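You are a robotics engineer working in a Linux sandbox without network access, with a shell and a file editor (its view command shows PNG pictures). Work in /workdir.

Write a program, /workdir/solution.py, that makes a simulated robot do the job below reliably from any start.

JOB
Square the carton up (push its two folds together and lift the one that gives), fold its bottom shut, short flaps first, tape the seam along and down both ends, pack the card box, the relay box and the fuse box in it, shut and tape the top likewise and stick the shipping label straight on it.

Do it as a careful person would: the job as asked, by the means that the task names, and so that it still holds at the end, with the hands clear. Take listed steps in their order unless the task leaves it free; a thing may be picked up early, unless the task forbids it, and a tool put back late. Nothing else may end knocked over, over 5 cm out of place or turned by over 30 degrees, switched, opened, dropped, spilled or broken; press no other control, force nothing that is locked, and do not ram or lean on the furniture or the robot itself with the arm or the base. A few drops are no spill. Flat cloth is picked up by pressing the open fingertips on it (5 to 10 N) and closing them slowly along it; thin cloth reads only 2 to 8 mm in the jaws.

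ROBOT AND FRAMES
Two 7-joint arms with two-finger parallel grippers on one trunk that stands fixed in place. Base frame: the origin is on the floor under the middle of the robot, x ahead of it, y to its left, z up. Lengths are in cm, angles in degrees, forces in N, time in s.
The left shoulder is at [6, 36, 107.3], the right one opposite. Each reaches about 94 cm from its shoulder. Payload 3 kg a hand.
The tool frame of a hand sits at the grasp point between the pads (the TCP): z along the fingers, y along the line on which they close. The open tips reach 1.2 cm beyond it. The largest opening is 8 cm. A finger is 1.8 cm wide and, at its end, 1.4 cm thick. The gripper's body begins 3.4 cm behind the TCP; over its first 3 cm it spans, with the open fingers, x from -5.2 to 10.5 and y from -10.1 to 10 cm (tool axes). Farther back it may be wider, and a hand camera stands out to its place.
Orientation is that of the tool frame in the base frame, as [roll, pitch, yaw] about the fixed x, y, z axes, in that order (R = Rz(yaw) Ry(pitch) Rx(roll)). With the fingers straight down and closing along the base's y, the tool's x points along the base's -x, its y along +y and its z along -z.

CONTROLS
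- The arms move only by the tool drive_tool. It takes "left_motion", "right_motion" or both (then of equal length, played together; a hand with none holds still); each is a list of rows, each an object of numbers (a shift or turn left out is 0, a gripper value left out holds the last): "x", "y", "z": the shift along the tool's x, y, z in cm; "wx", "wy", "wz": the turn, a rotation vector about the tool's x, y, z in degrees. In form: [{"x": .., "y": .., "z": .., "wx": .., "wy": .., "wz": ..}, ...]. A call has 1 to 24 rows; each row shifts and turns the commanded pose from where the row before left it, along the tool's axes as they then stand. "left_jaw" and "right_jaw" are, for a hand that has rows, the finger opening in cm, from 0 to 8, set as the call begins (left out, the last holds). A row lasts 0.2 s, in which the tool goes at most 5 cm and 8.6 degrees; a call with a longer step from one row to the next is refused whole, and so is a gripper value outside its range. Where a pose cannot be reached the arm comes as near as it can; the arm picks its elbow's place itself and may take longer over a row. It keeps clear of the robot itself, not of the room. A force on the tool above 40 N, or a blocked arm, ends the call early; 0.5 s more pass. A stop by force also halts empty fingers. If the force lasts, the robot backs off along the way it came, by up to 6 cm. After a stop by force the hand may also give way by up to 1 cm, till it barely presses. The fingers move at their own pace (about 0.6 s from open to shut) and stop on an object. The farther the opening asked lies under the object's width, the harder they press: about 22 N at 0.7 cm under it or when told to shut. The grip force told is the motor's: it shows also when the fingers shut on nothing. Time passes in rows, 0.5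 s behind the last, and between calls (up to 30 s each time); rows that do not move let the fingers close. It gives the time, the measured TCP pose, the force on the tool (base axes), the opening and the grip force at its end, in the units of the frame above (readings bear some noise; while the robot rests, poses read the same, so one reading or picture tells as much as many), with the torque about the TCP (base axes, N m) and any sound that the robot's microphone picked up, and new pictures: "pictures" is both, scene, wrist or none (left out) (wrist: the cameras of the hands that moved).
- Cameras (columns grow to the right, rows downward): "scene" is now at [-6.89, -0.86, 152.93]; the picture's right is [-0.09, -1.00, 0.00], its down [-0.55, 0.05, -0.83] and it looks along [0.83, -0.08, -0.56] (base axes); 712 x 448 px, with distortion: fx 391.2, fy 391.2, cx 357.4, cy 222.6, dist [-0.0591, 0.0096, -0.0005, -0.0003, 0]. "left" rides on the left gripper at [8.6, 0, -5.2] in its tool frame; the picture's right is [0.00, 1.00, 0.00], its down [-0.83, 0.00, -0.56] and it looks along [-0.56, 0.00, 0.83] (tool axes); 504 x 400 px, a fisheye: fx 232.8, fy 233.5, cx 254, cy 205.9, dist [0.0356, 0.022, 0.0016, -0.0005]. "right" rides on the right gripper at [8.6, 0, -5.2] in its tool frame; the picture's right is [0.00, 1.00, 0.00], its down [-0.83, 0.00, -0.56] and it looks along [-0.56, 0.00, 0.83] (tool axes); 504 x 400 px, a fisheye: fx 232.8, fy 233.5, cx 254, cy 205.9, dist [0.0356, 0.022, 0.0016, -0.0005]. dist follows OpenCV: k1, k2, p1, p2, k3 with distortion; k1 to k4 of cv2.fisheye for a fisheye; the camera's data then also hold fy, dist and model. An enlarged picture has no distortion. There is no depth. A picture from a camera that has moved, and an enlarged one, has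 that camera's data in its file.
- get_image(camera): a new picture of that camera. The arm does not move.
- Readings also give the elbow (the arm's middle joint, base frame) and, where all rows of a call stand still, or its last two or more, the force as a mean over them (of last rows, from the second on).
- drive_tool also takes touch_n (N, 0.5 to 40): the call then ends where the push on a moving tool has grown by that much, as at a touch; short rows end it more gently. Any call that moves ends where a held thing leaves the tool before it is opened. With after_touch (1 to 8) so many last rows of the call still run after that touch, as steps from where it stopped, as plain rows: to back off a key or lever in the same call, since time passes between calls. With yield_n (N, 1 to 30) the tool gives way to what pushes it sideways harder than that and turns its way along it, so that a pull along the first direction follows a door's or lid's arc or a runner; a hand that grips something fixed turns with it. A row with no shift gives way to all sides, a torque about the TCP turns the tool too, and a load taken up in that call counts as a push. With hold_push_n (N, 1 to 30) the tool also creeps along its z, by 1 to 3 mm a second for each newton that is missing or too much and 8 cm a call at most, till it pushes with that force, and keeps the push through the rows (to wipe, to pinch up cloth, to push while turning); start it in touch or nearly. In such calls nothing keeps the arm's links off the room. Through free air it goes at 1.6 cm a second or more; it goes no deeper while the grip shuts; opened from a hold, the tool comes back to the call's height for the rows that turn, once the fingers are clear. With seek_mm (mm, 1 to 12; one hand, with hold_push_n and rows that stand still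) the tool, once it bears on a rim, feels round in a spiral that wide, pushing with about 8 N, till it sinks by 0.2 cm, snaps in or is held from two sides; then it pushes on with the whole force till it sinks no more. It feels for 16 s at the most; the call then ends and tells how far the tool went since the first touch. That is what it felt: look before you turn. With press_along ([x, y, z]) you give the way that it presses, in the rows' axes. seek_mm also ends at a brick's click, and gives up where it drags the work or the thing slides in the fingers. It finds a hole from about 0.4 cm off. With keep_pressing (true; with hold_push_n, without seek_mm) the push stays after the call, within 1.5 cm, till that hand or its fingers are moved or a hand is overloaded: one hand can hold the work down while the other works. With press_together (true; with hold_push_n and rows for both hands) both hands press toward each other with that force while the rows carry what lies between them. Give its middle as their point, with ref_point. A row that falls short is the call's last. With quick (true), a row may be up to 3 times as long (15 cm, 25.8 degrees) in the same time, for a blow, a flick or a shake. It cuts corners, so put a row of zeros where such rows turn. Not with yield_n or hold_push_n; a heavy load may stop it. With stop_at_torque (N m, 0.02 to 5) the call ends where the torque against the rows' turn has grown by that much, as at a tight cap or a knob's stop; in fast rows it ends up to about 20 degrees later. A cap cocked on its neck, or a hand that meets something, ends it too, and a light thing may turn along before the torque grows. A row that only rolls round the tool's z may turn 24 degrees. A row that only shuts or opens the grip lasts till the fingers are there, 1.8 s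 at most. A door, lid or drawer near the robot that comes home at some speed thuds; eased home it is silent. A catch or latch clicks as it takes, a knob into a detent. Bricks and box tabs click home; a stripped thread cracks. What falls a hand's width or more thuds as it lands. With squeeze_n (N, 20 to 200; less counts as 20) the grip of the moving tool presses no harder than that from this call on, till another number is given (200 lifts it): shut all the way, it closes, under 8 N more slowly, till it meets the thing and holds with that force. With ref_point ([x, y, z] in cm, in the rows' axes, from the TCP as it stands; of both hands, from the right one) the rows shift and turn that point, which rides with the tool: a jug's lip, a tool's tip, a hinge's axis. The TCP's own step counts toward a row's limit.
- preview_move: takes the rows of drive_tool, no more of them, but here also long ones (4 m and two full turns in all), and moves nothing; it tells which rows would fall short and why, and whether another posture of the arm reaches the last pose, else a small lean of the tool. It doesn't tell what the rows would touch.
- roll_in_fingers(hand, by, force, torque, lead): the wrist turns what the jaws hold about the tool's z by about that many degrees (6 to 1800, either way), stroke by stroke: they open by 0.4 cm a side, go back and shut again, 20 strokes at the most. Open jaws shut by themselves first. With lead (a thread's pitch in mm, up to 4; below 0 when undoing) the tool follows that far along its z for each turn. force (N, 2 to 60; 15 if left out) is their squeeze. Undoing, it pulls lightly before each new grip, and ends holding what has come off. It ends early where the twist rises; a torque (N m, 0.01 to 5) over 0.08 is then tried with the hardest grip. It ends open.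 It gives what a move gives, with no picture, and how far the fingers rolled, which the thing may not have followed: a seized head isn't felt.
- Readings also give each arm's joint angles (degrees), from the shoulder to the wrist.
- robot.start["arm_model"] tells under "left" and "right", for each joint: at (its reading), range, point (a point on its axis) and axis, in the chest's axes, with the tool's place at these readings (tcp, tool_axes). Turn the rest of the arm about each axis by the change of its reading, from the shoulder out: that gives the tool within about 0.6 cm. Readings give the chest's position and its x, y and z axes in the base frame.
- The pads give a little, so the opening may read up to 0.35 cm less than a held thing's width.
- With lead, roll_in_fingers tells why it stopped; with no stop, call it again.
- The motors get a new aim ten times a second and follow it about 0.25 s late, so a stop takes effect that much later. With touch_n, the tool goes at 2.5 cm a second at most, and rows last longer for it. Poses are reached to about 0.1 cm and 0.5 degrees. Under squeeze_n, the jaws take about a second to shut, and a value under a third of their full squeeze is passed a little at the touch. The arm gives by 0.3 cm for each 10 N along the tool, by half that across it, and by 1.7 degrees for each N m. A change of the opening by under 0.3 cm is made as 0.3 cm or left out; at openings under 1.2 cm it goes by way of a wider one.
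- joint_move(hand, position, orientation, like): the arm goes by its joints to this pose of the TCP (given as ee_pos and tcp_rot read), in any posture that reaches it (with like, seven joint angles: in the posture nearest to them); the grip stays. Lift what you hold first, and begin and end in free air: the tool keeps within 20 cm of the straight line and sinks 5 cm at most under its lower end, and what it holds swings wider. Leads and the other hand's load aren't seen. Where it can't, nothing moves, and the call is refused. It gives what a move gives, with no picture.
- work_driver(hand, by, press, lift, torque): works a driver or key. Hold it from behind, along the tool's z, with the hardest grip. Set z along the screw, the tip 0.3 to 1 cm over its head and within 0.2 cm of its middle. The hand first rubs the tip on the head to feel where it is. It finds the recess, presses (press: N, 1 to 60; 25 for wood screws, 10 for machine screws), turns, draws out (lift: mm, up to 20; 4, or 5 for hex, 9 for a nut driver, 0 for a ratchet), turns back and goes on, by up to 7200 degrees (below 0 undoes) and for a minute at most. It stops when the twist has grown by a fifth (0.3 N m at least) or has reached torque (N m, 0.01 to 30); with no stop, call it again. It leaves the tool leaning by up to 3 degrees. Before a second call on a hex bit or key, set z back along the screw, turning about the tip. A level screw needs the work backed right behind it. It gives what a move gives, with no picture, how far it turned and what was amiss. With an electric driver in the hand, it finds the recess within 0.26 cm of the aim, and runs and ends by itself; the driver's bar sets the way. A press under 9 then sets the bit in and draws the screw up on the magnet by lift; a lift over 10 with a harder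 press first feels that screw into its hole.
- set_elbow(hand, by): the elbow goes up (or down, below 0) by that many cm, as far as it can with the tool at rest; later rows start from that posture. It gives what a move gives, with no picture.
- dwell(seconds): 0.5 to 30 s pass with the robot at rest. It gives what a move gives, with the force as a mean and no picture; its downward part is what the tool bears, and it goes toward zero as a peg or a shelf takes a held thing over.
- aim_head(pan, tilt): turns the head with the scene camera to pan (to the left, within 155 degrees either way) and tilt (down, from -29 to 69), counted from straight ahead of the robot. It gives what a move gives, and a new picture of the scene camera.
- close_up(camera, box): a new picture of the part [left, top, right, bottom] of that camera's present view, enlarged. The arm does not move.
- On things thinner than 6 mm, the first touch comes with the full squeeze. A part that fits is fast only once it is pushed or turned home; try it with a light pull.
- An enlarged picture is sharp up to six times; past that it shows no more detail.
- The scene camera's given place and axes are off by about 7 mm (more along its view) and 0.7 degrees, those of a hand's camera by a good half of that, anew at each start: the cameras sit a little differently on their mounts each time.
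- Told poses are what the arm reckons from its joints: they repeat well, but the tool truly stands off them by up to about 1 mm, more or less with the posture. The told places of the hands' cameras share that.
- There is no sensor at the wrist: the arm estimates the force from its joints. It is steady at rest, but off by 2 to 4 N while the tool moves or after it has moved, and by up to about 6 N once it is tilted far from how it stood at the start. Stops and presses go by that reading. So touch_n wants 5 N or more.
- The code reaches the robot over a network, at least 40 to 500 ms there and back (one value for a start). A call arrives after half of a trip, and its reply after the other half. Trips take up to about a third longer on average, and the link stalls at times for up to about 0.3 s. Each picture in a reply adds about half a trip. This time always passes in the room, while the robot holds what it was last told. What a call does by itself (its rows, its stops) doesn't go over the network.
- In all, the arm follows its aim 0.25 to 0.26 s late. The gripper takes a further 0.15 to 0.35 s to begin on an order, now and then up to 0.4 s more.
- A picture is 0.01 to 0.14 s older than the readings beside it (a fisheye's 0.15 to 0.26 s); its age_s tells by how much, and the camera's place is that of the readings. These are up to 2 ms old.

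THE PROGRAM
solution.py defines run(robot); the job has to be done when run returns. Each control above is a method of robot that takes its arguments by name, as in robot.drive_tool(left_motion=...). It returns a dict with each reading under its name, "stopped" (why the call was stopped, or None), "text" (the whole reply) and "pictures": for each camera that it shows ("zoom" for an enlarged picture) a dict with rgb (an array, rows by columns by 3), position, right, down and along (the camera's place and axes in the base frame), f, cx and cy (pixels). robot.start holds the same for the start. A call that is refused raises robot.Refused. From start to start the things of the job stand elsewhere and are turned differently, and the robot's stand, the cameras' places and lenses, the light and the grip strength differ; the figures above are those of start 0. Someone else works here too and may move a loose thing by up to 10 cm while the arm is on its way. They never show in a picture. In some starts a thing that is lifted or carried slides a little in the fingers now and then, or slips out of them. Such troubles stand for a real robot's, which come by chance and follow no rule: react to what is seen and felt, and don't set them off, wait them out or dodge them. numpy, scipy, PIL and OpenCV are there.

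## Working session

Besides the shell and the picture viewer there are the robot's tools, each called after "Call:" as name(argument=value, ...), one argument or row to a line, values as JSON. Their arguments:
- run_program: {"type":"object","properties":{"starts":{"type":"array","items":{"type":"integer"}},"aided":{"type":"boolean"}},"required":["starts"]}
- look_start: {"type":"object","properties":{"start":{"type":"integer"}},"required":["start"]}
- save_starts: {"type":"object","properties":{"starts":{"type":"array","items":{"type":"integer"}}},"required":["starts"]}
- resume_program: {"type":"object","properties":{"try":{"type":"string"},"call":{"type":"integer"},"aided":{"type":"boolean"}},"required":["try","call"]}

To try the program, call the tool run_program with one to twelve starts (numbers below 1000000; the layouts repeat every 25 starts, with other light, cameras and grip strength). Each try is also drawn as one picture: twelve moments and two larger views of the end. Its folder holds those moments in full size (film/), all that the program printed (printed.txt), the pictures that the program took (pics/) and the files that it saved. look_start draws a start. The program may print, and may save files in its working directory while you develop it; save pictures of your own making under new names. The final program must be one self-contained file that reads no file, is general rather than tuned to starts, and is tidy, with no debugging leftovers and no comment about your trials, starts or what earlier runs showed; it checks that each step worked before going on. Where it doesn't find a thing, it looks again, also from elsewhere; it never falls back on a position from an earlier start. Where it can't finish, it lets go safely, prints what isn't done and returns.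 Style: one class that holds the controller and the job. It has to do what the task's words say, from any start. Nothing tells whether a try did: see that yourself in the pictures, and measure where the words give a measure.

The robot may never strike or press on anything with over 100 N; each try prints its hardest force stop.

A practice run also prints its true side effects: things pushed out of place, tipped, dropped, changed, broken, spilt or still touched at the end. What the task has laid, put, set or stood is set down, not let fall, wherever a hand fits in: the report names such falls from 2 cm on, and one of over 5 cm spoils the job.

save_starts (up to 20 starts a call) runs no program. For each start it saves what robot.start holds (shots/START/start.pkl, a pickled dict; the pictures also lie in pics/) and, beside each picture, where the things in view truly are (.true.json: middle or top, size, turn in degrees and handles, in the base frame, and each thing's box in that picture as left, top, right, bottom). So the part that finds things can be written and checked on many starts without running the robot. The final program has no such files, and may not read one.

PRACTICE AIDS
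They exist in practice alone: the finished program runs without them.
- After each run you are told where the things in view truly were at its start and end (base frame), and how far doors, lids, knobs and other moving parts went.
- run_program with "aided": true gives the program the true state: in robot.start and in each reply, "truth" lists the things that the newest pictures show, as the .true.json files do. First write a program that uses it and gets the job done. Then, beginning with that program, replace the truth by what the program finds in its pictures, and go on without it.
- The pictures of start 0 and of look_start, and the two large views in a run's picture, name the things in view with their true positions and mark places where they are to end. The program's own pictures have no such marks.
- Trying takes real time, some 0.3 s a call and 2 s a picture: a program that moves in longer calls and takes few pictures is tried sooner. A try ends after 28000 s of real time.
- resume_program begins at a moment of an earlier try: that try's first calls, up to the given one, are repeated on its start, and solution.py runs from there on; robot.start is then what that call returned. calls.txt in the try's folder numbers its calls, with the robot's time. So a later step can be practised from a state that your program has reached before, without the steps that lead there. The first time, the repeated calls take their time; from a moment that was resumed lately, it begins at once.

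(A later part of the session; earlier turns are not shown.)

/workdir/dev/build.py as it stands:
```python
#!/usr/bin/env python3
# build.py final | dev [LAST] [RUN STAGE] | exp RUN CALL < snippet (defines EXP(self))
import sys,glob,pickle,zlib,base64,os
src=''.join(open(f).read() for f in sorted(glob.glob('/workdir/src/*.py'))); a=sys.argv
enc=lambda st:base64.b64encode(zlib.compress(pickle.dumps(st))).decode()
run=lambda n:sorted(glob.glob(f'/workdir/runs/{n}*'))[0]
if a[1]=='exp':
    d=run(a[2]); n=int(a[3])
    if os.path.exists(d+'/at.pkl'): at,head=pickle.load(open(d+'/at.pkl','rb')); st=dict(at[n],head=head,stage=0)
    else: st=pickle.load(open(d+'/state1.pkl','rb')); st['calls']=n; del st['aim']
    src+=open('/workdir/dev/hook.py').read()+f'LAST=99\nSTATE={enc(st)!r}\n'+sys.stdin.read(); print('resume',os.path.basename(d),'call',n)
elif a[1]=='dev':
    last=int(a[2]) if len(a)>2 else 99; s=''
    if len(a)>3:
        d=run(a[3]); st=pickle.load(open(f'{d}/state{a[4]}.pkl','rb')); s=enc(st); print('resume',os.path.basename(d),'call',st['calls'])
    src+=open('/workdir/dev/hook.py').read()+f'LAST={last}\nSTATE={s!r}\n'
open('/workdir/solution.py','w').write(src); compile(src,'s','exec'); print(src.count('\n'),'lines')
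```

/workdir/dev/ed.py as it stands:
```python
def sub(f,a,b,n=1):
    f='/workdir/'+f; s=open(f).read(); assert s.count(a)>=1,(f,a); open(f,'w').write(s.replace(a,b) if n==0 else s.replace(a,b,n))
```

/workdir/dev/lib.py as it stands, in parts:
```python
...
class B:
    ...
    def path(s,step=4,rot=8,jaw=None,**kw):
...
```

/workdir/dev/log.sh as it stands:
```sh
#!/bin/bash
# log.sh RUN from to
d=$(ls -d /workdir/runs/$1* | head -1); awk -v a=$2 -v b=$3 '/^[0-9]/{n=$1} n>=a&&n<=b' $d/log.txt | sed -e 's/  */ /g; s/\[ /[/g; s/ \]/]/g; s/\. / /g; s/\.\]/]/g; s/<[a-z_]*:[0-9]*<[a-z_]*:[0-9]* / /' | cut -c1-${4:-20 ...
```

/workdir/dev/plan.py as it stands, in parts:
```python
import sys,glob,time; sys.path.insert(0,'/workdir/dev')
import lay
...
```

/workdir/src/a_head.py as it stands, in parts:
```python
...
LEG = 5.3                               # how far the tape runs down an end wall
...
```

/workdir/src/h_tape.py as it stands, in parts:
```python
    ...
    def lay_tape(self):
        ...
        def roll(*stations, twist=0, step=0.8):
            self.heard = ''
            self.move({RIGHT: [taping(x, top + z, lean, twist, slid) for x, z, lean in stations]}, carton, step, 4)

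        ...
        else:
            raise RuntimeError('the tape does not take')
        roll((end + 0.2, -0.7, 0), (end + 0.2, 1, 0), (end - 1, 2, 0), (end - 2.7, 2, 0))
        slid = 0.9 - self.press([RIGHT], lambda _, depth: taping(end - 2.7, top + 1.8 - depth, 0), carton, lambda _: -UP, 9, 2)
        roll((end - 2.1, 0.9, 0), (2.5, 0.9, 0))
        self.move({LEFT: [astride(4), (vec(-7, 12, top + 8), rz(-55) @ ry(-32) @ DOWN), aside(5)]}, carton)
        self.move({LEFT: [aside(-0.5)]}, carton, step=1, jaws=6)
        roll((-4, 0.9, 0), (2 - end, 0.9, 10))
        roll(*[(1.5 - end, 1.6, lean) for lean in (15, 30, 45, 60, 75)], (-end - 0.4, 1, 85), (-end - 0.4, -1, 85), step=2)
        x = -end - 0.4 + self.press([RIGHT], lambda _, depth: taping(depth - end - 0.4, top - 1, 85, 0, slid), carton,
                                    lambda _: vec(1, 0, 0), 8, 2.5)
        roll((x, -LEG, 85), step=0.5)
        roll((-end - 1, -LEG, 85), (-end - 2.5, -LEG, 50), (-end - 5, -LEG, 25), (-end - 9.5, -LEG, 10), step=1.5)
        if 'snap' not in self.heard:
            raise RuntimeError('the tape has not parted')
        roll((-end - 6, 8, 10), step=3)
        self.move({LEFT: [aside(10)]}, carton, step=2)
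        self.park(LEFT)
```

```bash
cd /workdir && dev/log.sh 077_start1 328 352 | sed 's/M\[[^]]*\]//; s/q\[.*//'; sed -n 328,345p runs/077_start1/calls.txt | tr '\n' ';'; ls runs/077_start1/fit3[2-5]*; cat runs/077_start1/printed.txt | head
```

```text
328 j reach:600 l [78.9 26.7 101.5] F[-0 0 2]  w5.70 
329 d reach:609 l [78.9 26.7 87.5] F[-2 -2 1]  w8.00 
332 d take:838 l [78.4 26.6 82] F[-2 0 2]  w8.00 
333 d take:839 l [78.4 26.6 76.5] F[-3 -1 2]  w8.00 
334 d grip:584 l [78.4 26.6 76.5] F[-3 -0 2]  w3.20 
335 d grip:584 l [78.4 26.6 76.5] F[-3 -0 2]  w7.98 
336 d lift:581 l [78.4 26.6 87.4] F[1 1 1]  w7.98 
337 d reach:598 l [78.4 26.6 101.5] F[-0 1 2]  w7.98 
338 j reach:600 l [42 52 110.1] F[-1 0 2]  w7.98 
341 j reach:600 l [84.9 26.9 101.5] F[-0 0 3]  w7.98 
342 d reach:609 l [84.8 26.9 87.5] F[0 -1 1]  w7.98 
345 d take:838 l [84.4 26.9 82] F[-0 -1 1]  w7.98 
346 d take:839 l [84.4 26.9 76.5] F[-3 0 1]  w7.98 
347 d grip:584 l [84.4 26.9 76.6] F[-3 0 2]  w4.12 
348 d carry:857 l [68.4 16.1 78] F[-0 -0 -1]  w4.12 
349 d carry:858 l [68.4 16.1 76.6] F[-1 -0 3]  w4.12 
350 d grip:584 l [68.4 16.1 76.6] F[-2 -0 2]  w5.11 
351 d lift:581 l [68.4 16.1 87.4] F[-1 0 1]  w5.11 
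328 605.4 s joint_move;329 606.9 s drive_tool;330 608.0 s dwell;331 608.1 s get_image;332 609.5 s drive_tool;333 612.3 s drive_tool;334 614.1 s drive_tool;335 615.9 s drive_tool;336 617.2 s drive_tool;337 618.6 s drive_tool;338 622.9 s joint_move;339 623.0 s close_up;340 623.2 s close_up;341 628.2 s joint_move;342 629.7 s drive_tool;343 630.9 s dwell;344 631.0 s get_image;345 632.3 s drive_tool;runs/077_start1/fit331_0.jpg
runs/077_start1/fit339_0.jpg
runs/077_start1/fit340_0.jpg
runs/077_start1/fit344_0.jpg
runs/077_start1/fit353_0.jpg
runs/077_start1/fit359_0.jpg
```

```bash
cd /workdir
cat > /tmp/e.py <<'E'
import sys; sys.path.insert(0,'/workdir/dev')
from ed import sub
sub('src/h_tape.py',"for lean in (15, 30, 45, 60, 75)], (-end - 0.4, 1, 85), (-end - 0.4, -1, 85), step=2)","for lean in (15, 30, 45, 60, 75, 90)], (-end - 0.4, 1, 97), (-end - 0.4, -1, 97), step=2)")
sub('src/h_tape.py',"top - 1, 85, 0, slid)","top - 1, 97, 0, slid)")
sub('src/h_tape.py',"roll((x, -LEG, 85), step=0.5)","roll((x, -LEG, 97), step=0.5)")
sub('src/h_tape.py',"roll((-end - 1, -LEG, 85), (-end - 2.5, -LEG, 50),","roll((-end - 1, -LEG, 97), (-end - 1, -LEG, 70), (-end - 2.5, -LEG, 50),")
E
python3 /tmp/e.py; python3 dev/build.py dev
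```

```text
1428 lines
```

Call:
run_program(
  starts=[2,4,6,7,8,9,16,17],
  aided=true,
)

```text
start 2: the program ran to its end; ended at 568 s after 324 calls; force stops 0; side effects: none; picture: runs/078_start2/film.png
truly, at the start (base frame, cm): carton middle [75.2, -18.3, 74.2], turned -106.0 degrees; card box middle [67.1, 0.8, 75.8], turned 3.0 degrees; carton inside top [70.9, -17.1, 82.8], turned -106.0 degrees; relay box middle [67.3, 8.5, 75.4], turned -4.0 degrees; fuse box middle [72.5, 20.1, 75.6], turned -163.0 degrees; shipping label middle [86.3, 7.1, 81.5], turned -77.0 degrees; carton back bottom flap middle [61.4, -32.0, 75.2], turned to 0.0 degrees (shut 90.0, open 0.0); carton right bottom flap middle [60.8, -35.5, 74.5], turned to -0.0 degrees (shut 90.0, open 0.0); carton front bottom flap middle [66.2, -15.7, 74.2], turned to 0.0 degrees (shut 90.0, open 0.0); carton left bottom flap middle [67.5, -12.4, 74.9], turned to 0.0 degrees (shut 90.0, open 0.0); carton back wall middle [70.4, -34.6, 75.2], turned to 178.0 degrees (shut 90.0, open 0.0); carton left wall middle [76.2, -15.0, 74.9], turned to 2.0 degrees (shut 90.0, open 0.0); label feeder middle [88.9, 7.7, 77.7], turned -77.0 degrees; carton back top flap middle [79.4, -37.3, 75.2], turned to 0.0 degrees (shut 90.0, open 0.0); carton front top flap middle [84.2, -21.0, 74.2], turned to 0.0 degrees (shut 90.0, open 0.0); carton left top flap middle [84.8, -17.5, 74.9], turned to 0.0 degrees (shut 90.0, open 0.0)
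truly, at the end (base frame, cm): carton middle [69.2, -11.5, 79.2], turned -9.0 degrees; card box middle [58.8, -18.5, 76.5], turned -98.0 degrees; relay box middle [62.5, 24.1, 75.4], turned 45.0 degrees; fuse box middle [72.5, 20.1, 75.6], turned -163.0 degrees; shipping label middle [86.3, 7.1, 81.5], turned -77.0 degrees; carton front top flap middle [69.6, -8.4, 87.4], turned to -44.9 degrees (shut 90.0, open 0.0); carton left top flap middle [55.9, -18.3, 88.2], turned to 0.1 degrees (shut 90.0, open 0.0); carton left wall middle [55.9, -18.3, 79.2], turned to 89.7 degrees (shut 90.0, open 0.0); label feeder middle [88.9, 7.7, 77.7], turned -77.0 degrees; carton front bottom flap middle [68.5, -15.7, 74.2], turned to 90.2 degrees (shut 90.0, open 0.0); carton left bottom flap middle [60.1, -18.9, 74.6], turned to 89.9 degrees (shut 90.0, open 0.0); carton right top flap middle [80.0, -21.8, 88.2], turned to 0.0 degrees (shut 90.0, open 0.0)
truly, parts that move: carton back bottom flap turns from 90 (shut) to 0 (open) degrees: 0 at the start, -0.2 to 90.3 on the way, 90.1 at the end; carton right bottom flap turns from 90 (shut) to 0 (open) degrees: -0 at the start, -0.1 to 170.5 on the way, 89.9 at the end; carton front bottom flap turns from 90 (shut) to 0 (open) degrees: 0 at the start, -0.4 to 90.3 on the way, 90.2 at the end; carton left bottom flap turns from 90 (shut) to 0 (open) degrees: 0 at the start, -2.5 to 163.7 on the way, 89.9 at the end; carton back wall turns from 90 (shut) to 0 (open) degrees: 178 at the start, 47.8 to 178 on the way, 90.3 at the end; carton left wall turns from 90 (shut) to 0 (open) degrees: 2 at the start, 2 to 132.2 on the way, 89.7 at the end; carton back top flap turns from 90 (shut) to 0 (open) degrees: 0 at the start,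 -91.2 to 1.5 on the way, -45.2 at the end; carton front top flap turns from 90 (shut) to 0 (open) degrees: 0 at the start, -90.9 to 4 on the way, -44.9 at the end
FAILED pack the boxes RuntimeError('the right hand fell short') [('pack', 1187), ('take', 865), ('reach', 614), ('move', 581)]

start 4: the program ran to its end; ended at 931 s after 524 calls; force stops 0; side effects: sp fuses broken; picture: runs/078_start4/film.png
truly, at the start (base frame, cm): carton middle [69.7, -19.7, 74.2], turned -75.0 degrees; card box middle [68.2, -1.7, 75.8], turned -2.0 degrees; carton inside top [65.4, -20.9, 82.8], turned -75.0 degrees; relay box middle [70.2, 13.7, 75.4], turned -9.0 degrees; fuse box middle [69.3, 24.4, 75.6], turned -81.0 degrees; shipping label middle [89.8, 4.4, 81.5], turned -118.0 degrees; carton back bottom flap middle [65.2, -38.6, 75.2], turned to 0.0 degrees (shut 90.0, open 0.0); carton front bottom flap middle [60.7, -22.2, 74.2], turned to 0.0 degrees (shut 90.0, open 0.0); carton left bottom flap middle [60.1, -18.7, 74.9], turned to 0.0 degrees (shut 90.0, open 0.0); carton back wall middle [74.2, -36.1, 75.2], turned to 178.0 degrees (shut 90.0, open 0.0); carton left wall middle [68.8, -16.3, 74.9], turned to 2.0 degrees (shut 90.0, open 0.0); carton back top flap middle [83.3, -33.6, 75.2], turned to 0.0 degrees (shut 90.0, open 0.0); carton front top flap middle [78.7, -17.2, 74.2], turned to 0.0 degrees (shut 90.0, open 0.0); carton left top flap middle [77.4, -14.0, 74.9], turned to 0.0 degrees (shut 90.0, open 0.0); label feeder middle [92.1, 3.2, 77.7], turned -118.0 degrees; red tape gun middle [80.8, -56.4, 76.9], turned 0.0 degrees
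truly, at the end (base frame, cm): carton middle [68.8, -11.6, 79.2], turned -7.0 degrees; carton inside top [67.8, -20.2, 74.8], turned -7.0 degrees; shipping label middle [68.6, -16.0, 84.5], turned -97.0 degrees
truly, parts that move: carton back bottom flap turns from 90 (shut) to 0 (open) degrees: 0 at the start, -0.1 to 90.3 on the way, 90 at the end; carton front bottom flap turns from 90 (shut) to 0 (open) degrees: 0 at the start, 0 to 90.3 on the way, 90 at the end; carton left bottom flap turns from 90 (shut) to 0 (open) degrees: 0 at the start, 0 to 167.6 on the way, 89.7 at the end; carton back wall turns from 90 (shut) to 0 (open) degrees: 178 at the start, 46.3 to 178 on the way, 91.6 at the end; carton left wall turns from 90 (shut) to 0 (open) degrees: 2 at the start, 2 to 133.7 on the way, 88.4 at the end; carton back top flap turns from 90 (shut) to 0 (open) degrees: 0 at the start, -91.3 to 90.2 on the way, 90.1 at the end; carton front top flap turns from 90 (shut) to 0 (open) degrees: 0 at the start, -91 to 90.3 on the way, 90.2 at the end; carton left top flap turns from 90 (shut) to 0 (open) degrees: 0 at the start, 0 to 128.5 on the way, 89.9 at the end

start 6: the program ran to its end; ended at 447 s after 232 calls; force stops 0; side effects: sp carton front bottom is still touched; sp gun is still touched; picture: runs/078_start6/film.png
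truly, at the start (base frame, cm): carton middle [66.1, -23.3, 74.2], turned -87.0 degrees; card box middle [70.3, -0.7, 75.8], turned 2.0 degrees; carton inside top [61.6, -23.5, 82.8], turned -87.0 degrees; relay box middle [67.5, 24.6, 75.4], turned -122.0 degrees; fuse box middle [62.8, 9.2, 75.6], turned -171.0 degrees; shipping label middle [88.3, 2.1, 81.5], turned -55.0 degrees; carton back bottom flap middle [57.7, -40.7, 75.2], turned to 0.0 degrees (shut 90.0, open 0.0); carton back wall middle [67.0, -40.2, 75.2], turned to 178.0 degrees (shut 90.0, open 0.0); carton front bottom flap middle [56.7, -23.8, 74.2], turned to 0.0 degrees (shut 90.0, open 0.0); carton left bottom flap middle [56.9, -20.3, 74.9], turned to 0.0 degrees (shut 90.0, open 0.0); carton left wall middle [65.9, -19.8, 74.9], turned to 2.0 degrees (shut 90.0, open 0.0); carton back top flap middle [76.4, -39.7, 75.2], turned to 0.0 degrees (shut 90.0, open 0.0); carton front top flap middle [75.5, -22.7, 74.2], turned to 0.0 degrees (shut 90.0, open 0.0); carton left top flap middle [74.9, -19.3, 74.9], turned to 0.0 degrees (shut 90.0, open 0.0); label feeder middle [90.5, 3.6, 77.7], turned -55.0 degrees
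truly, at the end (base frame, cm): carton middle [67.9, -11.2, 87.6], turned 177.0 degrees; card box middle [77.7, 13.8, 75.8], turned 0.0 degrees; carton inside top [67.5, -19.9, 92.1], turned 177.0 degrees; relay box middle [67.2, 24.3, 75.4], turned 180.0 degrees; fuse box middle [62.5, 31.8, 75.6], turned -180.0 degrees; shipping label middle [88.3, 2.1, 81.5], turned -55.0 degrees; carton front bottom flap middle [67.7, -15.5, 92.7], turned to 90.3 degrees (shut 90.0, open 0.0); red tape gun middle [47.5, -18.0, 107.8], turned -15.0 degrees; carton left bottom flap middle [75.0, -20.1, 92.3], turned to 90.8 degrees (shut 90.0, open 0.0); carton back bottom flap middle [66.6, -24.2, 92.7], turned to 90.0 degrees (shut 90.0, open 0.0); carton left wall middle [79.3, -20.4, 87.6], turned to 87.8 degrees (shut 90.0, open 0.0); carton right bottom flap middle [59.3, -19.6, 92.3], turned to 90.0 degrees (shut 90.0, open 0.0); carton back wall middle [66.4, -28.5, 87.6], turned to 92.2 degrees (shut 90.0, open 0.0); carton front top flap middle [67.9, -11.5, 78.3], turned to 4.6 degrees (shut 90.0, open 0.0); carton right wall middle [55.0, -19.3, 87.6], turned to 87.8 degrees (shut 90.0, open 0.0); carton left top flap middle [79.3, -20.4, 78.6], turned to -0.0 degrees (shut 90.0, open 0.0)
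truly, parts that move: carton back bottom flap turns from 90 (shut) to 0 (open) degrees: 0 at the start, -0.1 to 90.3 on the way, 90 at the end; carton back wall turns from 90 (shut) to 0 (open) degrees: 178 at the start, 47.7 to 178 on the way, 92.2 at the end; carton front bottom flap turns from 90 (shut) to 0 (open) degrees: 0 at the start, 0 to 90.3 on the way, 90.3 at the end; carton left bottom flap turns from 90 (shut) to 0 (open) degrees: 0 at the start, 0 to 171.1 on the way, 90.8 at the end; carton left wall turns from 90 (shut) to 0 (open) degrees: 2 at the start, 2 to 132.3 on the way, 87.8 at the end; carton back top flap turns from 90 (shut) to 0 (open) degrees: 0 at the start, -0.5 to 0.9 on the way, -0.3 at the end; carton front top flap turns from 90 (shut) to 0 (open) degrees: 0 at the start, 0 to 4.8 on the way, 4.6 at the end; carton left top flap turns from 90 (shut) to 0 (open) degrees: 0 at the start, 0 to 0 on the way, -0 at the end
FAILED tape the bottom RuntimeError('the right hand fell short') [('tape', 1088), ('lay_tape', 1135), ('roll', 1100), ('move', 581)]

start 7: the program ran to its end; ended at 151 s after 120 calls; force stops 1, the hardest at 40 N; side effects: none; picture: runs/078_start7/film.png
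truly, at the start (base frame, cm): carton middle [72.5, -16.7, 74.2], turned -73.0 degrees; card box middle [65.2, 4.4, 75.8], turned 12.0 degrees; carton inside top [68.2, -18.0, 82.8], turned -73.0 degrees; relay box middle [74.1, 13.3, 75.4], turned 2.0 degrees; fuse box middle [74.3, 27.4, 75.6], turned 69.0 degrees; shipping label middle [85.8, 13.7, 81.5], turned -101.0 degrees; carton front bottom flap middle [63.5, -19.4, 74.2], turned to 0.0 degrees (shut 90.0, open 0.0); carton left bottom flap middle [62.8, -16.0, 74.9], turned to 0.0 degrees (shut 90.0, open 0.0); carton back bottom flap middle [68.4, -35.7, 75.2], turned to 0.0 degrees (shut 90.0, open 0.0); carton left wall middle [71.5, -13.4, 74.9], turned to 2.0 degrees (shut 90.0, open 0.0); carton back wall middle [77.4, -33.0, 75.2], turned to 178.0 degrees (shut 90.0, open 0.0); carton left top flap middle [80.1, -10.8, 74.9], turned to 0.0 degrees (shut 90.0, open 0.0); carton front top flap middle [81.5, -14.0, 74.2], turned to 0.0 degrees (shut 90.0, open 0.0); label feeder middle [88.3, 13.2, 77.7], turned -101.0 degrees; carton back top flap middle [86.4, -30.3, 75.2], turned to 0.0 degrees (shut 90.0, open 0.0); red tape gun middle [78.3, -54.3, 76.9], turned 32.0 degrees
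truly, at the end (base frame, cm): carton middle [72.5, -16.7, 74.2], turned -73.0 degrees; card box middle [62.3, 27.8, 75.8], turned 45.0 degrees; carton inside top [68.2, -18.0, 82.8], turned -73.0 degrees; relay box middle [74.1, 13.3, 75.4], turned 2.0 degrees; fuse box middle [74.3, 27.4, 75.6], turned 69.0 degrees; shipping label middle [85.8, 13.7, 81.5], turned -101.0 degrees; red tape gun middle [78.7, -54.4, 76.9], turned 31.0 degrees; carton left bottom flap middle [62.8, -16.0, 74.9], turned to 0.0 degrees (shut 90.0, open 0.0); carton right bottom flap middle [69.8, -39.0, 74.5], turned to -0.0 degrees (shut 90.0, open 0.0); carton left wall middle [71.5, -13.4, 74.9], turned to 2.0 degrees (shut 90.0, open 0.0); carton back bottom flap middle [68.4, -35.7, 75.2], turned to 0.0 degrees (shut 90.0, open 0.0); carton front bottom flap middle [63.5, -19.4, 74.2], turned to 0.0 degrees (shut 90.0, open 0.0); carton back wall middle [77.4, -33.0, 75.2], turned to 178.0 degrees (shut 90.0, open 0.0); carton left top flap middle [80.1, -10.8, 74.9], turned to 0.0 degrees (shut 90.0, open 0.0); carton right top flap middle [87.0, -33.7, 74.5], turned to -0.0 degrees (shut 90.0, open 0.0); carton back top flap middle [86.4, -30.3, 75.2], turned to 0.0 degrees (shut 90.0, open 0.0)
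truly, parts that move: carton front bottom flap turns from 90 (shut) to 0 (open) degrees: 0 at the start, 0 to 0 on the way, 0 at the end; carton left bottom flap turns from 90 (shut) to 0 (open) degrees: 0 at the start, 0 to 0 on the way, 0 at the end; carton back bottom flap turns from 90 (shut) to 0 (open) degrees: 0 at the start, 0 to 0 on the way, 0 at the end; carton left wall turns from 90 (shut) to 0 (open) degrees: 2 at the start, 2 to 2 on the way, 2 at the end; carton back wall turns from 90 (shut) to 0 (open) degrees: 178 at the start, 178 to 178 on the way, 178 at the end; carton left top flap turns from 90 (shut) to 0 (open) degrees: 0 at the start, 0 to 0 on the way, 0 at the end; carton front top flap turns from 90 (shut) to 0 (open) degrees: 0 at the start, 0 to 0 on the way, 0 at the end; carton back top flap turns from 90 (shut) to 0 (open) degrees: 0 at the start, 0 to 0 on the way, 0 at the end
FAILED square the carton up RuntimeError('the flat carton does not come to its place') [('work', 1400), ('square_up', 967), ('prepare_flat', 951)]

start 8: the program ran to its end; ended at 953 s after 497 calls; force stops 0; side effects: none; picture: runs/078_start8/film.png
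truly, at the start (base frame, cm): carton middle [73.1, -32.5, 74.2], turned -78.0 degrees; card box middle [66.6, 8.6, 75.8], turned -179.0 degrees; carton inside top [68.7, -33.4, 82.8], turned -78.0 degrees; relay box middle [62.1, -2.2, 75.4], turned 4.0 degrees; fuse box middle [81.5, 12.0, 75.6], turned 134.0 degrees; shipping label middle [86.8, -3.4, 81.5], turned -98.0 degrees; carton left bottom flap middle [63.5, -31.0, 74.9], turned to 0.0 degrees (shut 90.0, open 0.0); carton front bottom flap middle [63.9, -34.5, 74.2], turned to 0.0 degrees (shut 90.0, open 0.0); carton back bottom flap middle [67.5, -51.1, 75.2], turned to 0.0 degrees (shut 90.0, open 0.0); carton left wall middle [72.3, -29.0, 74.9], turned to 2.0 degrees (shut 90.0, open 0.0); label feeder middle [89.3, -3.7, 77.7], turned -98.0 degrees; carton back wall middle [76.7, -49.1, 75.2], turned to 178.0 degrees (shut 90.0, open 0.0); carton left top flap middle [81.1, -27.1, 74.9], turned to 0.0 degrees (shut 90.0, open 0.0)
truly, at the end (base frame, cm): carton middle [68.2, -11.3, 79.2], turned -6.0 degrees; shipping label middle [68.4, -15.7, 84.5], turned -96.0 degrees
truly, parts that move: carton left bottom flap turns from 90 (shut) to 0 (open) degrees: 0 at the start, -0.1 to 166.3 on the way, 89.7 at the end; carton front bottom flap turns from 90 (shut) to 0 (open) degrees: 0 at the start, 0 to 90.1 on the way, 90 at the end; carton back bottom flap turns from 90 (shut) to 0 (open) degrees: 0 at the start, -0.3 to 90.2 on the way, 90 at the end; carton left wall turns from 90 (shut) to 0 (open) degrees: 2 at the start, 2 to 133.7 on the way, 87.8 at the end; carton back wall turns from 90 (shut) to 0 (open) degrees: 178 at the start, 46.3 to 178 on the way, 92.2 at the end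; carton left top flap turns from 90 (shut) to 0 (open) degrees: 0 at the start, -0.7 to 127.7 on the way, 89.9 at the end; carton front top flap turns from 90 (shut) to 0 (open) degrees: 0 at the start, -91.1 to 90.3 on the way, 90.2 at the end; carton back top flap turns from 90 (shut) to 0 (open) degrees: 0 at the start, -90.9 to 90.2 on the way, 90.1 at the end

start 9: the program ran to its end; ended at 261 s after 153 calls; force stops 1, the hardest at 54 N; side effects: sp carton right is still touched; picture: runs/078_start9/film.png
truly, at the start (base frame, cm): carton middle [73.8, -28.5, 74.2], turned -90.0 degrees; card box middle [77.2, -8.1, 75.8], turned 92.0 degrees; carton inside top [69.3, -28.5, 82.8], turned -90.0 degrees; relay box middle [82.1, 9.9, 75.4], turned -93.0 degrees; fuse box middle [64.1, 5.9, 75.6], turned -100.0 degrees; shipping label middle [86.8, -4.0, 81.5], turned -90.0 degrees; carton left bottom flap middle [64.8, -25.0, 74.9], turned to 0.0 degrees (shut 90.0, open 0.0); carton front bottom flap middle [64.4, -28.5, 74.2], turned to 0.0 degrees (shut 90.0, open 0.0); carton back bottom flap middle [64.4, -45.5, 75.2], turned to 0.0 degrees (shut 90.0, open 0.0); carton right bottom flap middle [64.8, -49.0, 74.5], turned to -0.0 degrees (shut 90.0, open 0.0); carton left wall middle [73.8, -25.0, 74.9], turned to 2.0 degrees (shut 90.0, open 0.0); carton back wall middle [73.8, -45.5, 75.2], turned to 178.0 degrees (shut 90.0, open 0.0); carton left top flap middle [82.8, -25.0, 74.9], turned to 0.0 degrees (shut 90.0, open 0.0); carton front top flap middle [83.2, -28.5, 74.2], turned to 0.0 degrees (shut 90.0, open 0.0)
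truly, at the end (base frame, cm): carton middle [67.4, -19.7, 74.2], turned -91.0 degrees; card box middle [69.9, 24.9, 75.8], turned 0.0 degrees; relay box middle [82.1, 9.9, 75.4], turned -93.0 degrees; fuse box middle [71.4, 9.9, 75.6], turned -90.0 degrees; shipping label middle [86.8, -4.0, 81.5], turned -90.0 degrees; carton back wall middle [67.4, -25.3, 90.6], turned to 109.3 degrees (shut 90.0, open 0.0); carton left wall middle [67.6, -10.4, 82.5], turned to 70.7 degrees (shut 90.0, open 0.0); carton right wall middle [67.2, -34.7, 82.4], turned to 70.7 degrees (shut 90.0, open 0.0); carton back top flap middle [76.8, -25.5, 90.5], turned to 1.3 degrees (shut 90.0, open 0.0); carton left top flap middle [76.6, -10.5, 82.4], turned to 0.0 degrees (shut 90.0, open 0.0); carton right top flap middle [76.2, -34.9, 82.3], turned to 0.0 degrees (shut 90.0, open 0.0); carton left bottom flap middle [58.6, -10.2, 82.6], turned to 0.0 degrees (shut 90.0, open 0.0); carton back bottom flap middle [58.1, -25.2, 90.7], turned to 0.1 degrees (shut 90.0, open 0.0); carton right bottom flap middle [58.2, -34.6, 82.4], turned to 0.2 degrees (shut 90.0, open 0.0); carton front top flap middle [76.8, -19.9, 74.2], turned to 0.7 degrees (shut 90.0, open 0.0); label feeder middle [89.4, -4.0, 77.7], turned -90.0 degrees
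truly, parts that move: carton left bottom flap turns from 90 (shut) to 0 (open) degrees: 0 at the start, 0 to 0 on the way, 0 at the end; carton front bottom flap turns from 90 (shut) to 0 (open) degrees: 0 at the start, 0 to 0.1 on the way, 0.1 at the end; carton back bottom flap turns from 90 (shut) to 0 (open) degrees: 0 at the start, 0 to 0.1 on the way, 0.1 at the end; carton right bottom flap turns from 90 (shut) to 0 (open) degrees: -0 at the start, -0 to 0.2 on the way, 0.2 at the end; carton left wall turns from 90 (shut) to 0 (open) degrees: 2 at the start, 2 to 133.3 on the way, 70.7 at the end; carton back wall turns from 90 (shut) to 0 (open) degrees: 178 at the start, 46.7 to 178 on the way, 109.3 at the end; carton left top flap turns from 90 (shut) to 0 (open) degrees: 0 at the start, 0 to 0 on the way, 0 at the end; carton front top flap turns from 90 (shut) to 0 (open) degrees: 0 at the start, 0 to 0.7 on the way, 0.7 at the end
FAILED stand it upside down RuntimeError('stopped in row 3 (right hand): the force on the tool passed its limit at 54 N (the readings are from after the stop); the commanded pose is now the measured one') [('work', 1400), ('stand_up', 1014), ('together', 589), ('move', 583)]

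start 16: the program ran to its end; ended at 381 s after 227 calls; force stops 0; side effects: sp gun is still touched; picture: runs/078_start16/film.png
truly, at the start (base frame, cm): carton middle [69.7, -27.0, 74.2], turned -82.0 degrees; card box middle [69.3, 1.6, 75.8], turned -50.0 degrees; carton inside top [65.3, -27.6, 82.8], turned -82.0 degrees; relay box middle [84.8, 20.2, 75.4], turned 153.0 degrees; fuse box middle [67.5, 18.3, 75.6], turned 85.0 degrees; shipping label middle [88.6, -2.7, 81.5], turned -89.0 degrees; carton left bottom flap middle [60.3, -24.8, 74.9], turned to 0.0 degrees (shut 90.0, open 0.0); carton front bottom flap middle [60.4, -28.3, 74.2], turned to 0.0 degrees (shut 90.0, open 0.0); carton back bottom flap middle [62.8, -45.2, 75.2], turned to 0.0 degrees (shut 90.0, open 0.0); carton left wall middle [69.2, -23.5, 74.9], turned to 2.0 degrees (shut 90.0, open 0.0); carton back wall middle [72.1, -43.8, 75.2], turned to 178.0 degrees (shut 90.0, open 0.0)
truly, at the end (base frame, cm): carton middle [70.9, -11.3, 87.6], turned 171.0 degrees; carton inside top [69.6, -19.9, 92.1], turned 171.0 degrees; relay box middle [84.8, 20.2, 75.4], turned 153.0 degrees; fuse box middle [76.4, 13.5, 75.6], turned 90.0 degrees; shipping label middle [88.6, -2.7, 81.5], turned -89.0 degrees; red tape gun middle [52.4, -16.8, 115.7], turned -11.0 degrees; carton front bottom flap middle [70.3, -15.6, 92.7], turned to 90.3 degrees (shut 90.0, open 0.0); carton left bottom flap middle [77.2, -21.0, 92.3], turned to 90.0 degrees (shut 90.0, open 0.0); carton back bottom flap middle [68.6, -24.2, 92.7], turned to 90.2 degrees (shut 90.0, open 0.0); carton right bottom flap middle [61.7, -18.7, 92.3], turned to 90.0 degrees (shut 90.0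, open 0.0); carton left wall middle [81.5, -21.7, 87.6], turned to 88.9 degrees (shut 90.0, open 0.0); carton back wall middle [68.0, -28.4, 87.6], turned to 91.1 degrees (shut 90.0, open 0.0); carton right wall middle [57.4, -18.0, 87.6], turned to 88.9 degrees (shut 90.0, open 0.0); carton front top flap middle [70.9, -11.4, 78.3], turned to 1.6 degrees (shut 90.0, open 0.0); carton left top flap middle [81.5, -21.7, 78.7], turned to 0.0 degrees (shut 90.0, open 0.0); carton back top flap middle [68.0, -28.3, 78.3], turned to 1.4 degrees (shut 90.0, open 0.0)
truly, parts that move: carton left bottom flap turns from 90 (shut) to 0 (open) degrees: 0 at the start, 0 to 169.3 on the way, 90 at the end; carton front bottom flap turns from 90 (shut) to 0 (open) degrees: 0 at the start, 0 to 90.3 on the way, 90.3 at the end; carton back bottom flap turns from 90 (shut) to 0 (open) degrees: 0 at the start, 0 to 90.2 on the way, 90.2 at the end; carton left wall turns from 90 (shut) to 0 (open) degrees: 2 at the start, 2 to 133.9 on the way, 88.9 at the end; carton back wall turns from 90 (shut) to 0 (open) degrees: 178 at the start, 46.1 to 178 on the way, 91.1 at the end; carton back top flap turns from 90 (shut) to 0 (open) degrees: 0 at the start, -1 to 1.4 on the way, 1.4 at the end; carton front top flap turns from 90 (shut) to 0 (open) degrees: 0 at the start, 0 to 3.8 on the way, 1.6 at the end; carton left top flap turns from 90 (shut) to 0 (open) degrees: 0 at the start, 0 to 0 on the way, 0 at the end
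FAILED tape the bottom RuntimeError('the left hand fell short') [('work', 1400), ('tape', 1088), ('lay_tape', 1136), ('move', 581)]

start 17: the program ran to its end; ended at 329 s after 204 calls; force stops 0; side effects: sp carton back bottom is still touched; sp carton front bottom is still touched; picture: runs/078_start17/film.png
truly, at the start (base frame, cm): carton middle [71.1, -27.7, 74.2], turned -94.0 degrees; card box middle [71.6, -7.2, 75.8], turned 0.0 degrees; carton inside top [66.7, -27.4, 82.8], turned -94.0 degrees; relay box middle [63.1, 1.8, 75.4], turned -10.0 degrees; fuse box middle [76.8, 16.9, 75.6], turned -41.0 degrees; shipping label middle [85.8, -2.3, 81.5], turned -89.0 degrees; carton back bottom flap middle [60.6, -44.0, 75.2], turned to 0.0 degrees (shut 90.0, open 0.0); carton front bottom flap middle [61.8, -27.1, 74.2], turned to 0.0 degrees (shut 90.0, open 0.0); carton left bottom flap middle [62.4, -23.6, 74.9], turned to 0.0 degrees (shut 90.0, open 0.0); carton right bottom flap middle [60.8, -47.6, 74.5], turned to -0.0 degrees (shut 90.0, open 0.0); carton back wall middle [70.0, -44.7, 75.2], turned to 178.0 degrees (shut 90.0, open 0.0); carton left wall middle [71.4, -24.2, 74.9], turned to 2.0 degrees (shut 90.0, open 0.0); carton back top flap middle [79.4, -45.3, 75.2], turned to 0.0 degrees (shut 90.0, open 0.0); carton front top flap middle [80.5, -28.3, 74.2], turned to 0.0 degrees (shut 90.0, open 0.0); carton left top flap middle [80.3, -24.8, 74.9], turned to 0.0 degrees (shut 90.0, open 0.0); label feeder middle [88.4, -2.2, 77.7], turned -89.0 degrees
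truly, at the end (base frame, cm): carton middle [67.7, -10.4, 87.6], turned 179.0 degrees; card box middle [65.2, 25.2, 75.8], turned 0.0 degrees; carton inside top [67.6, -19.1, 92.1], turned 179.0 degrees; relay box middle [74.3, 7.2, 75.4], turned 0.0 degrees; fuse box middle [76.8, 16.9, 75.6], turned -41.0 degrees; shipping label middle [85.8, -2.3, 81.5], turned -89.0 degrees; carton right bottom flap middle [59.4, -19.2, 92.3], turned to 89.7 degrees (shut 90.0, open 0.0); carton back bottom flap middle [66.9, -23.5, 93.2], turned to 83.1 degrees (shut 90.0, open 0.0); carton right wall middle [55.1, -19.0, 87.6], turned to 87.7 degrees (shut 90.0, open 0.0); carton front bottom flap middle [67.6, -14.7, 93.1], turned to 84.4 degrees (shut 90.0, open 0.0); carton back wall middle [66.8, -27.8, 87.6], turned to 92.3 degrees (shut 90.0, open 0.0); carton left bottom flap middle [75.1, -19.0, 92.3], turned to 89.7 degrees (shut 90.0, open 0.0); carton right top flap middle [55.1, -18.9, 78.7], turned to -0.0 degrees (shut 90.0, open 0.0); carton back top flap middle [66.8, -27.8, 78.3], turned to -0.2 degrees (shut 90.0, open 0.0); carton front top flap middle [67.7, -10.6, 78.3], turned to 2.4 degrees (shut 90.0, open 0.0); carton left wall middle [79.4, -19.2, 87.6], turned to 87.7 degrees (shut 90.0, open 0.0)
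truly, parts that move: carton back bottom flap turns from 90 (shut) to 0 (open) degrees: 0 at the start, 0 to 90.3 on the way, 83.1 at the end; carton front bottom flap turns from 90 (shut) to 0 (open) degrees: 0 at the start, 0 to 89.2 on the way, 84.4 at the end; carton left bottom flap turns from 90 (shut) to 0 (open) degrees: 0 at the start, 0 to 164.5 on the way, 89.7 at the end; carton right bottom flap turns from 90 (shut) to 0 (open) degrees: -0 at the start, -0.1 to 170.8 on the way, 89.7 at the end; carton back wall turns from 90 (shut) to 0 (open) degrees: 178 at the start, 47.4 to 178 on the way, 92.3 at the end; carton left wall turns from 90 (shut) to 0 (open) degrees: 2 at the start, 2 to 132.6 on the way, 87.7 at the end; carton back top flap turns from 90 (shut) to 0 (open) degrees: 0 at the start, -0.5 to 0.4 on the way, -0.2 at the end; carton front top flap turns from 90 (shut) to 0 (open) degrees: 0 at the start, 0 to 2.4 on the way, 2.4 at the end
FAILED tape the bottom RuntimeError('stopped in row 5 (right hand): the held thing left the tool; the commanded pose is now the measured one') [('tape', 1088), ('lay_tape', 1113), ('roll', 1100), ('move', 583)]
```

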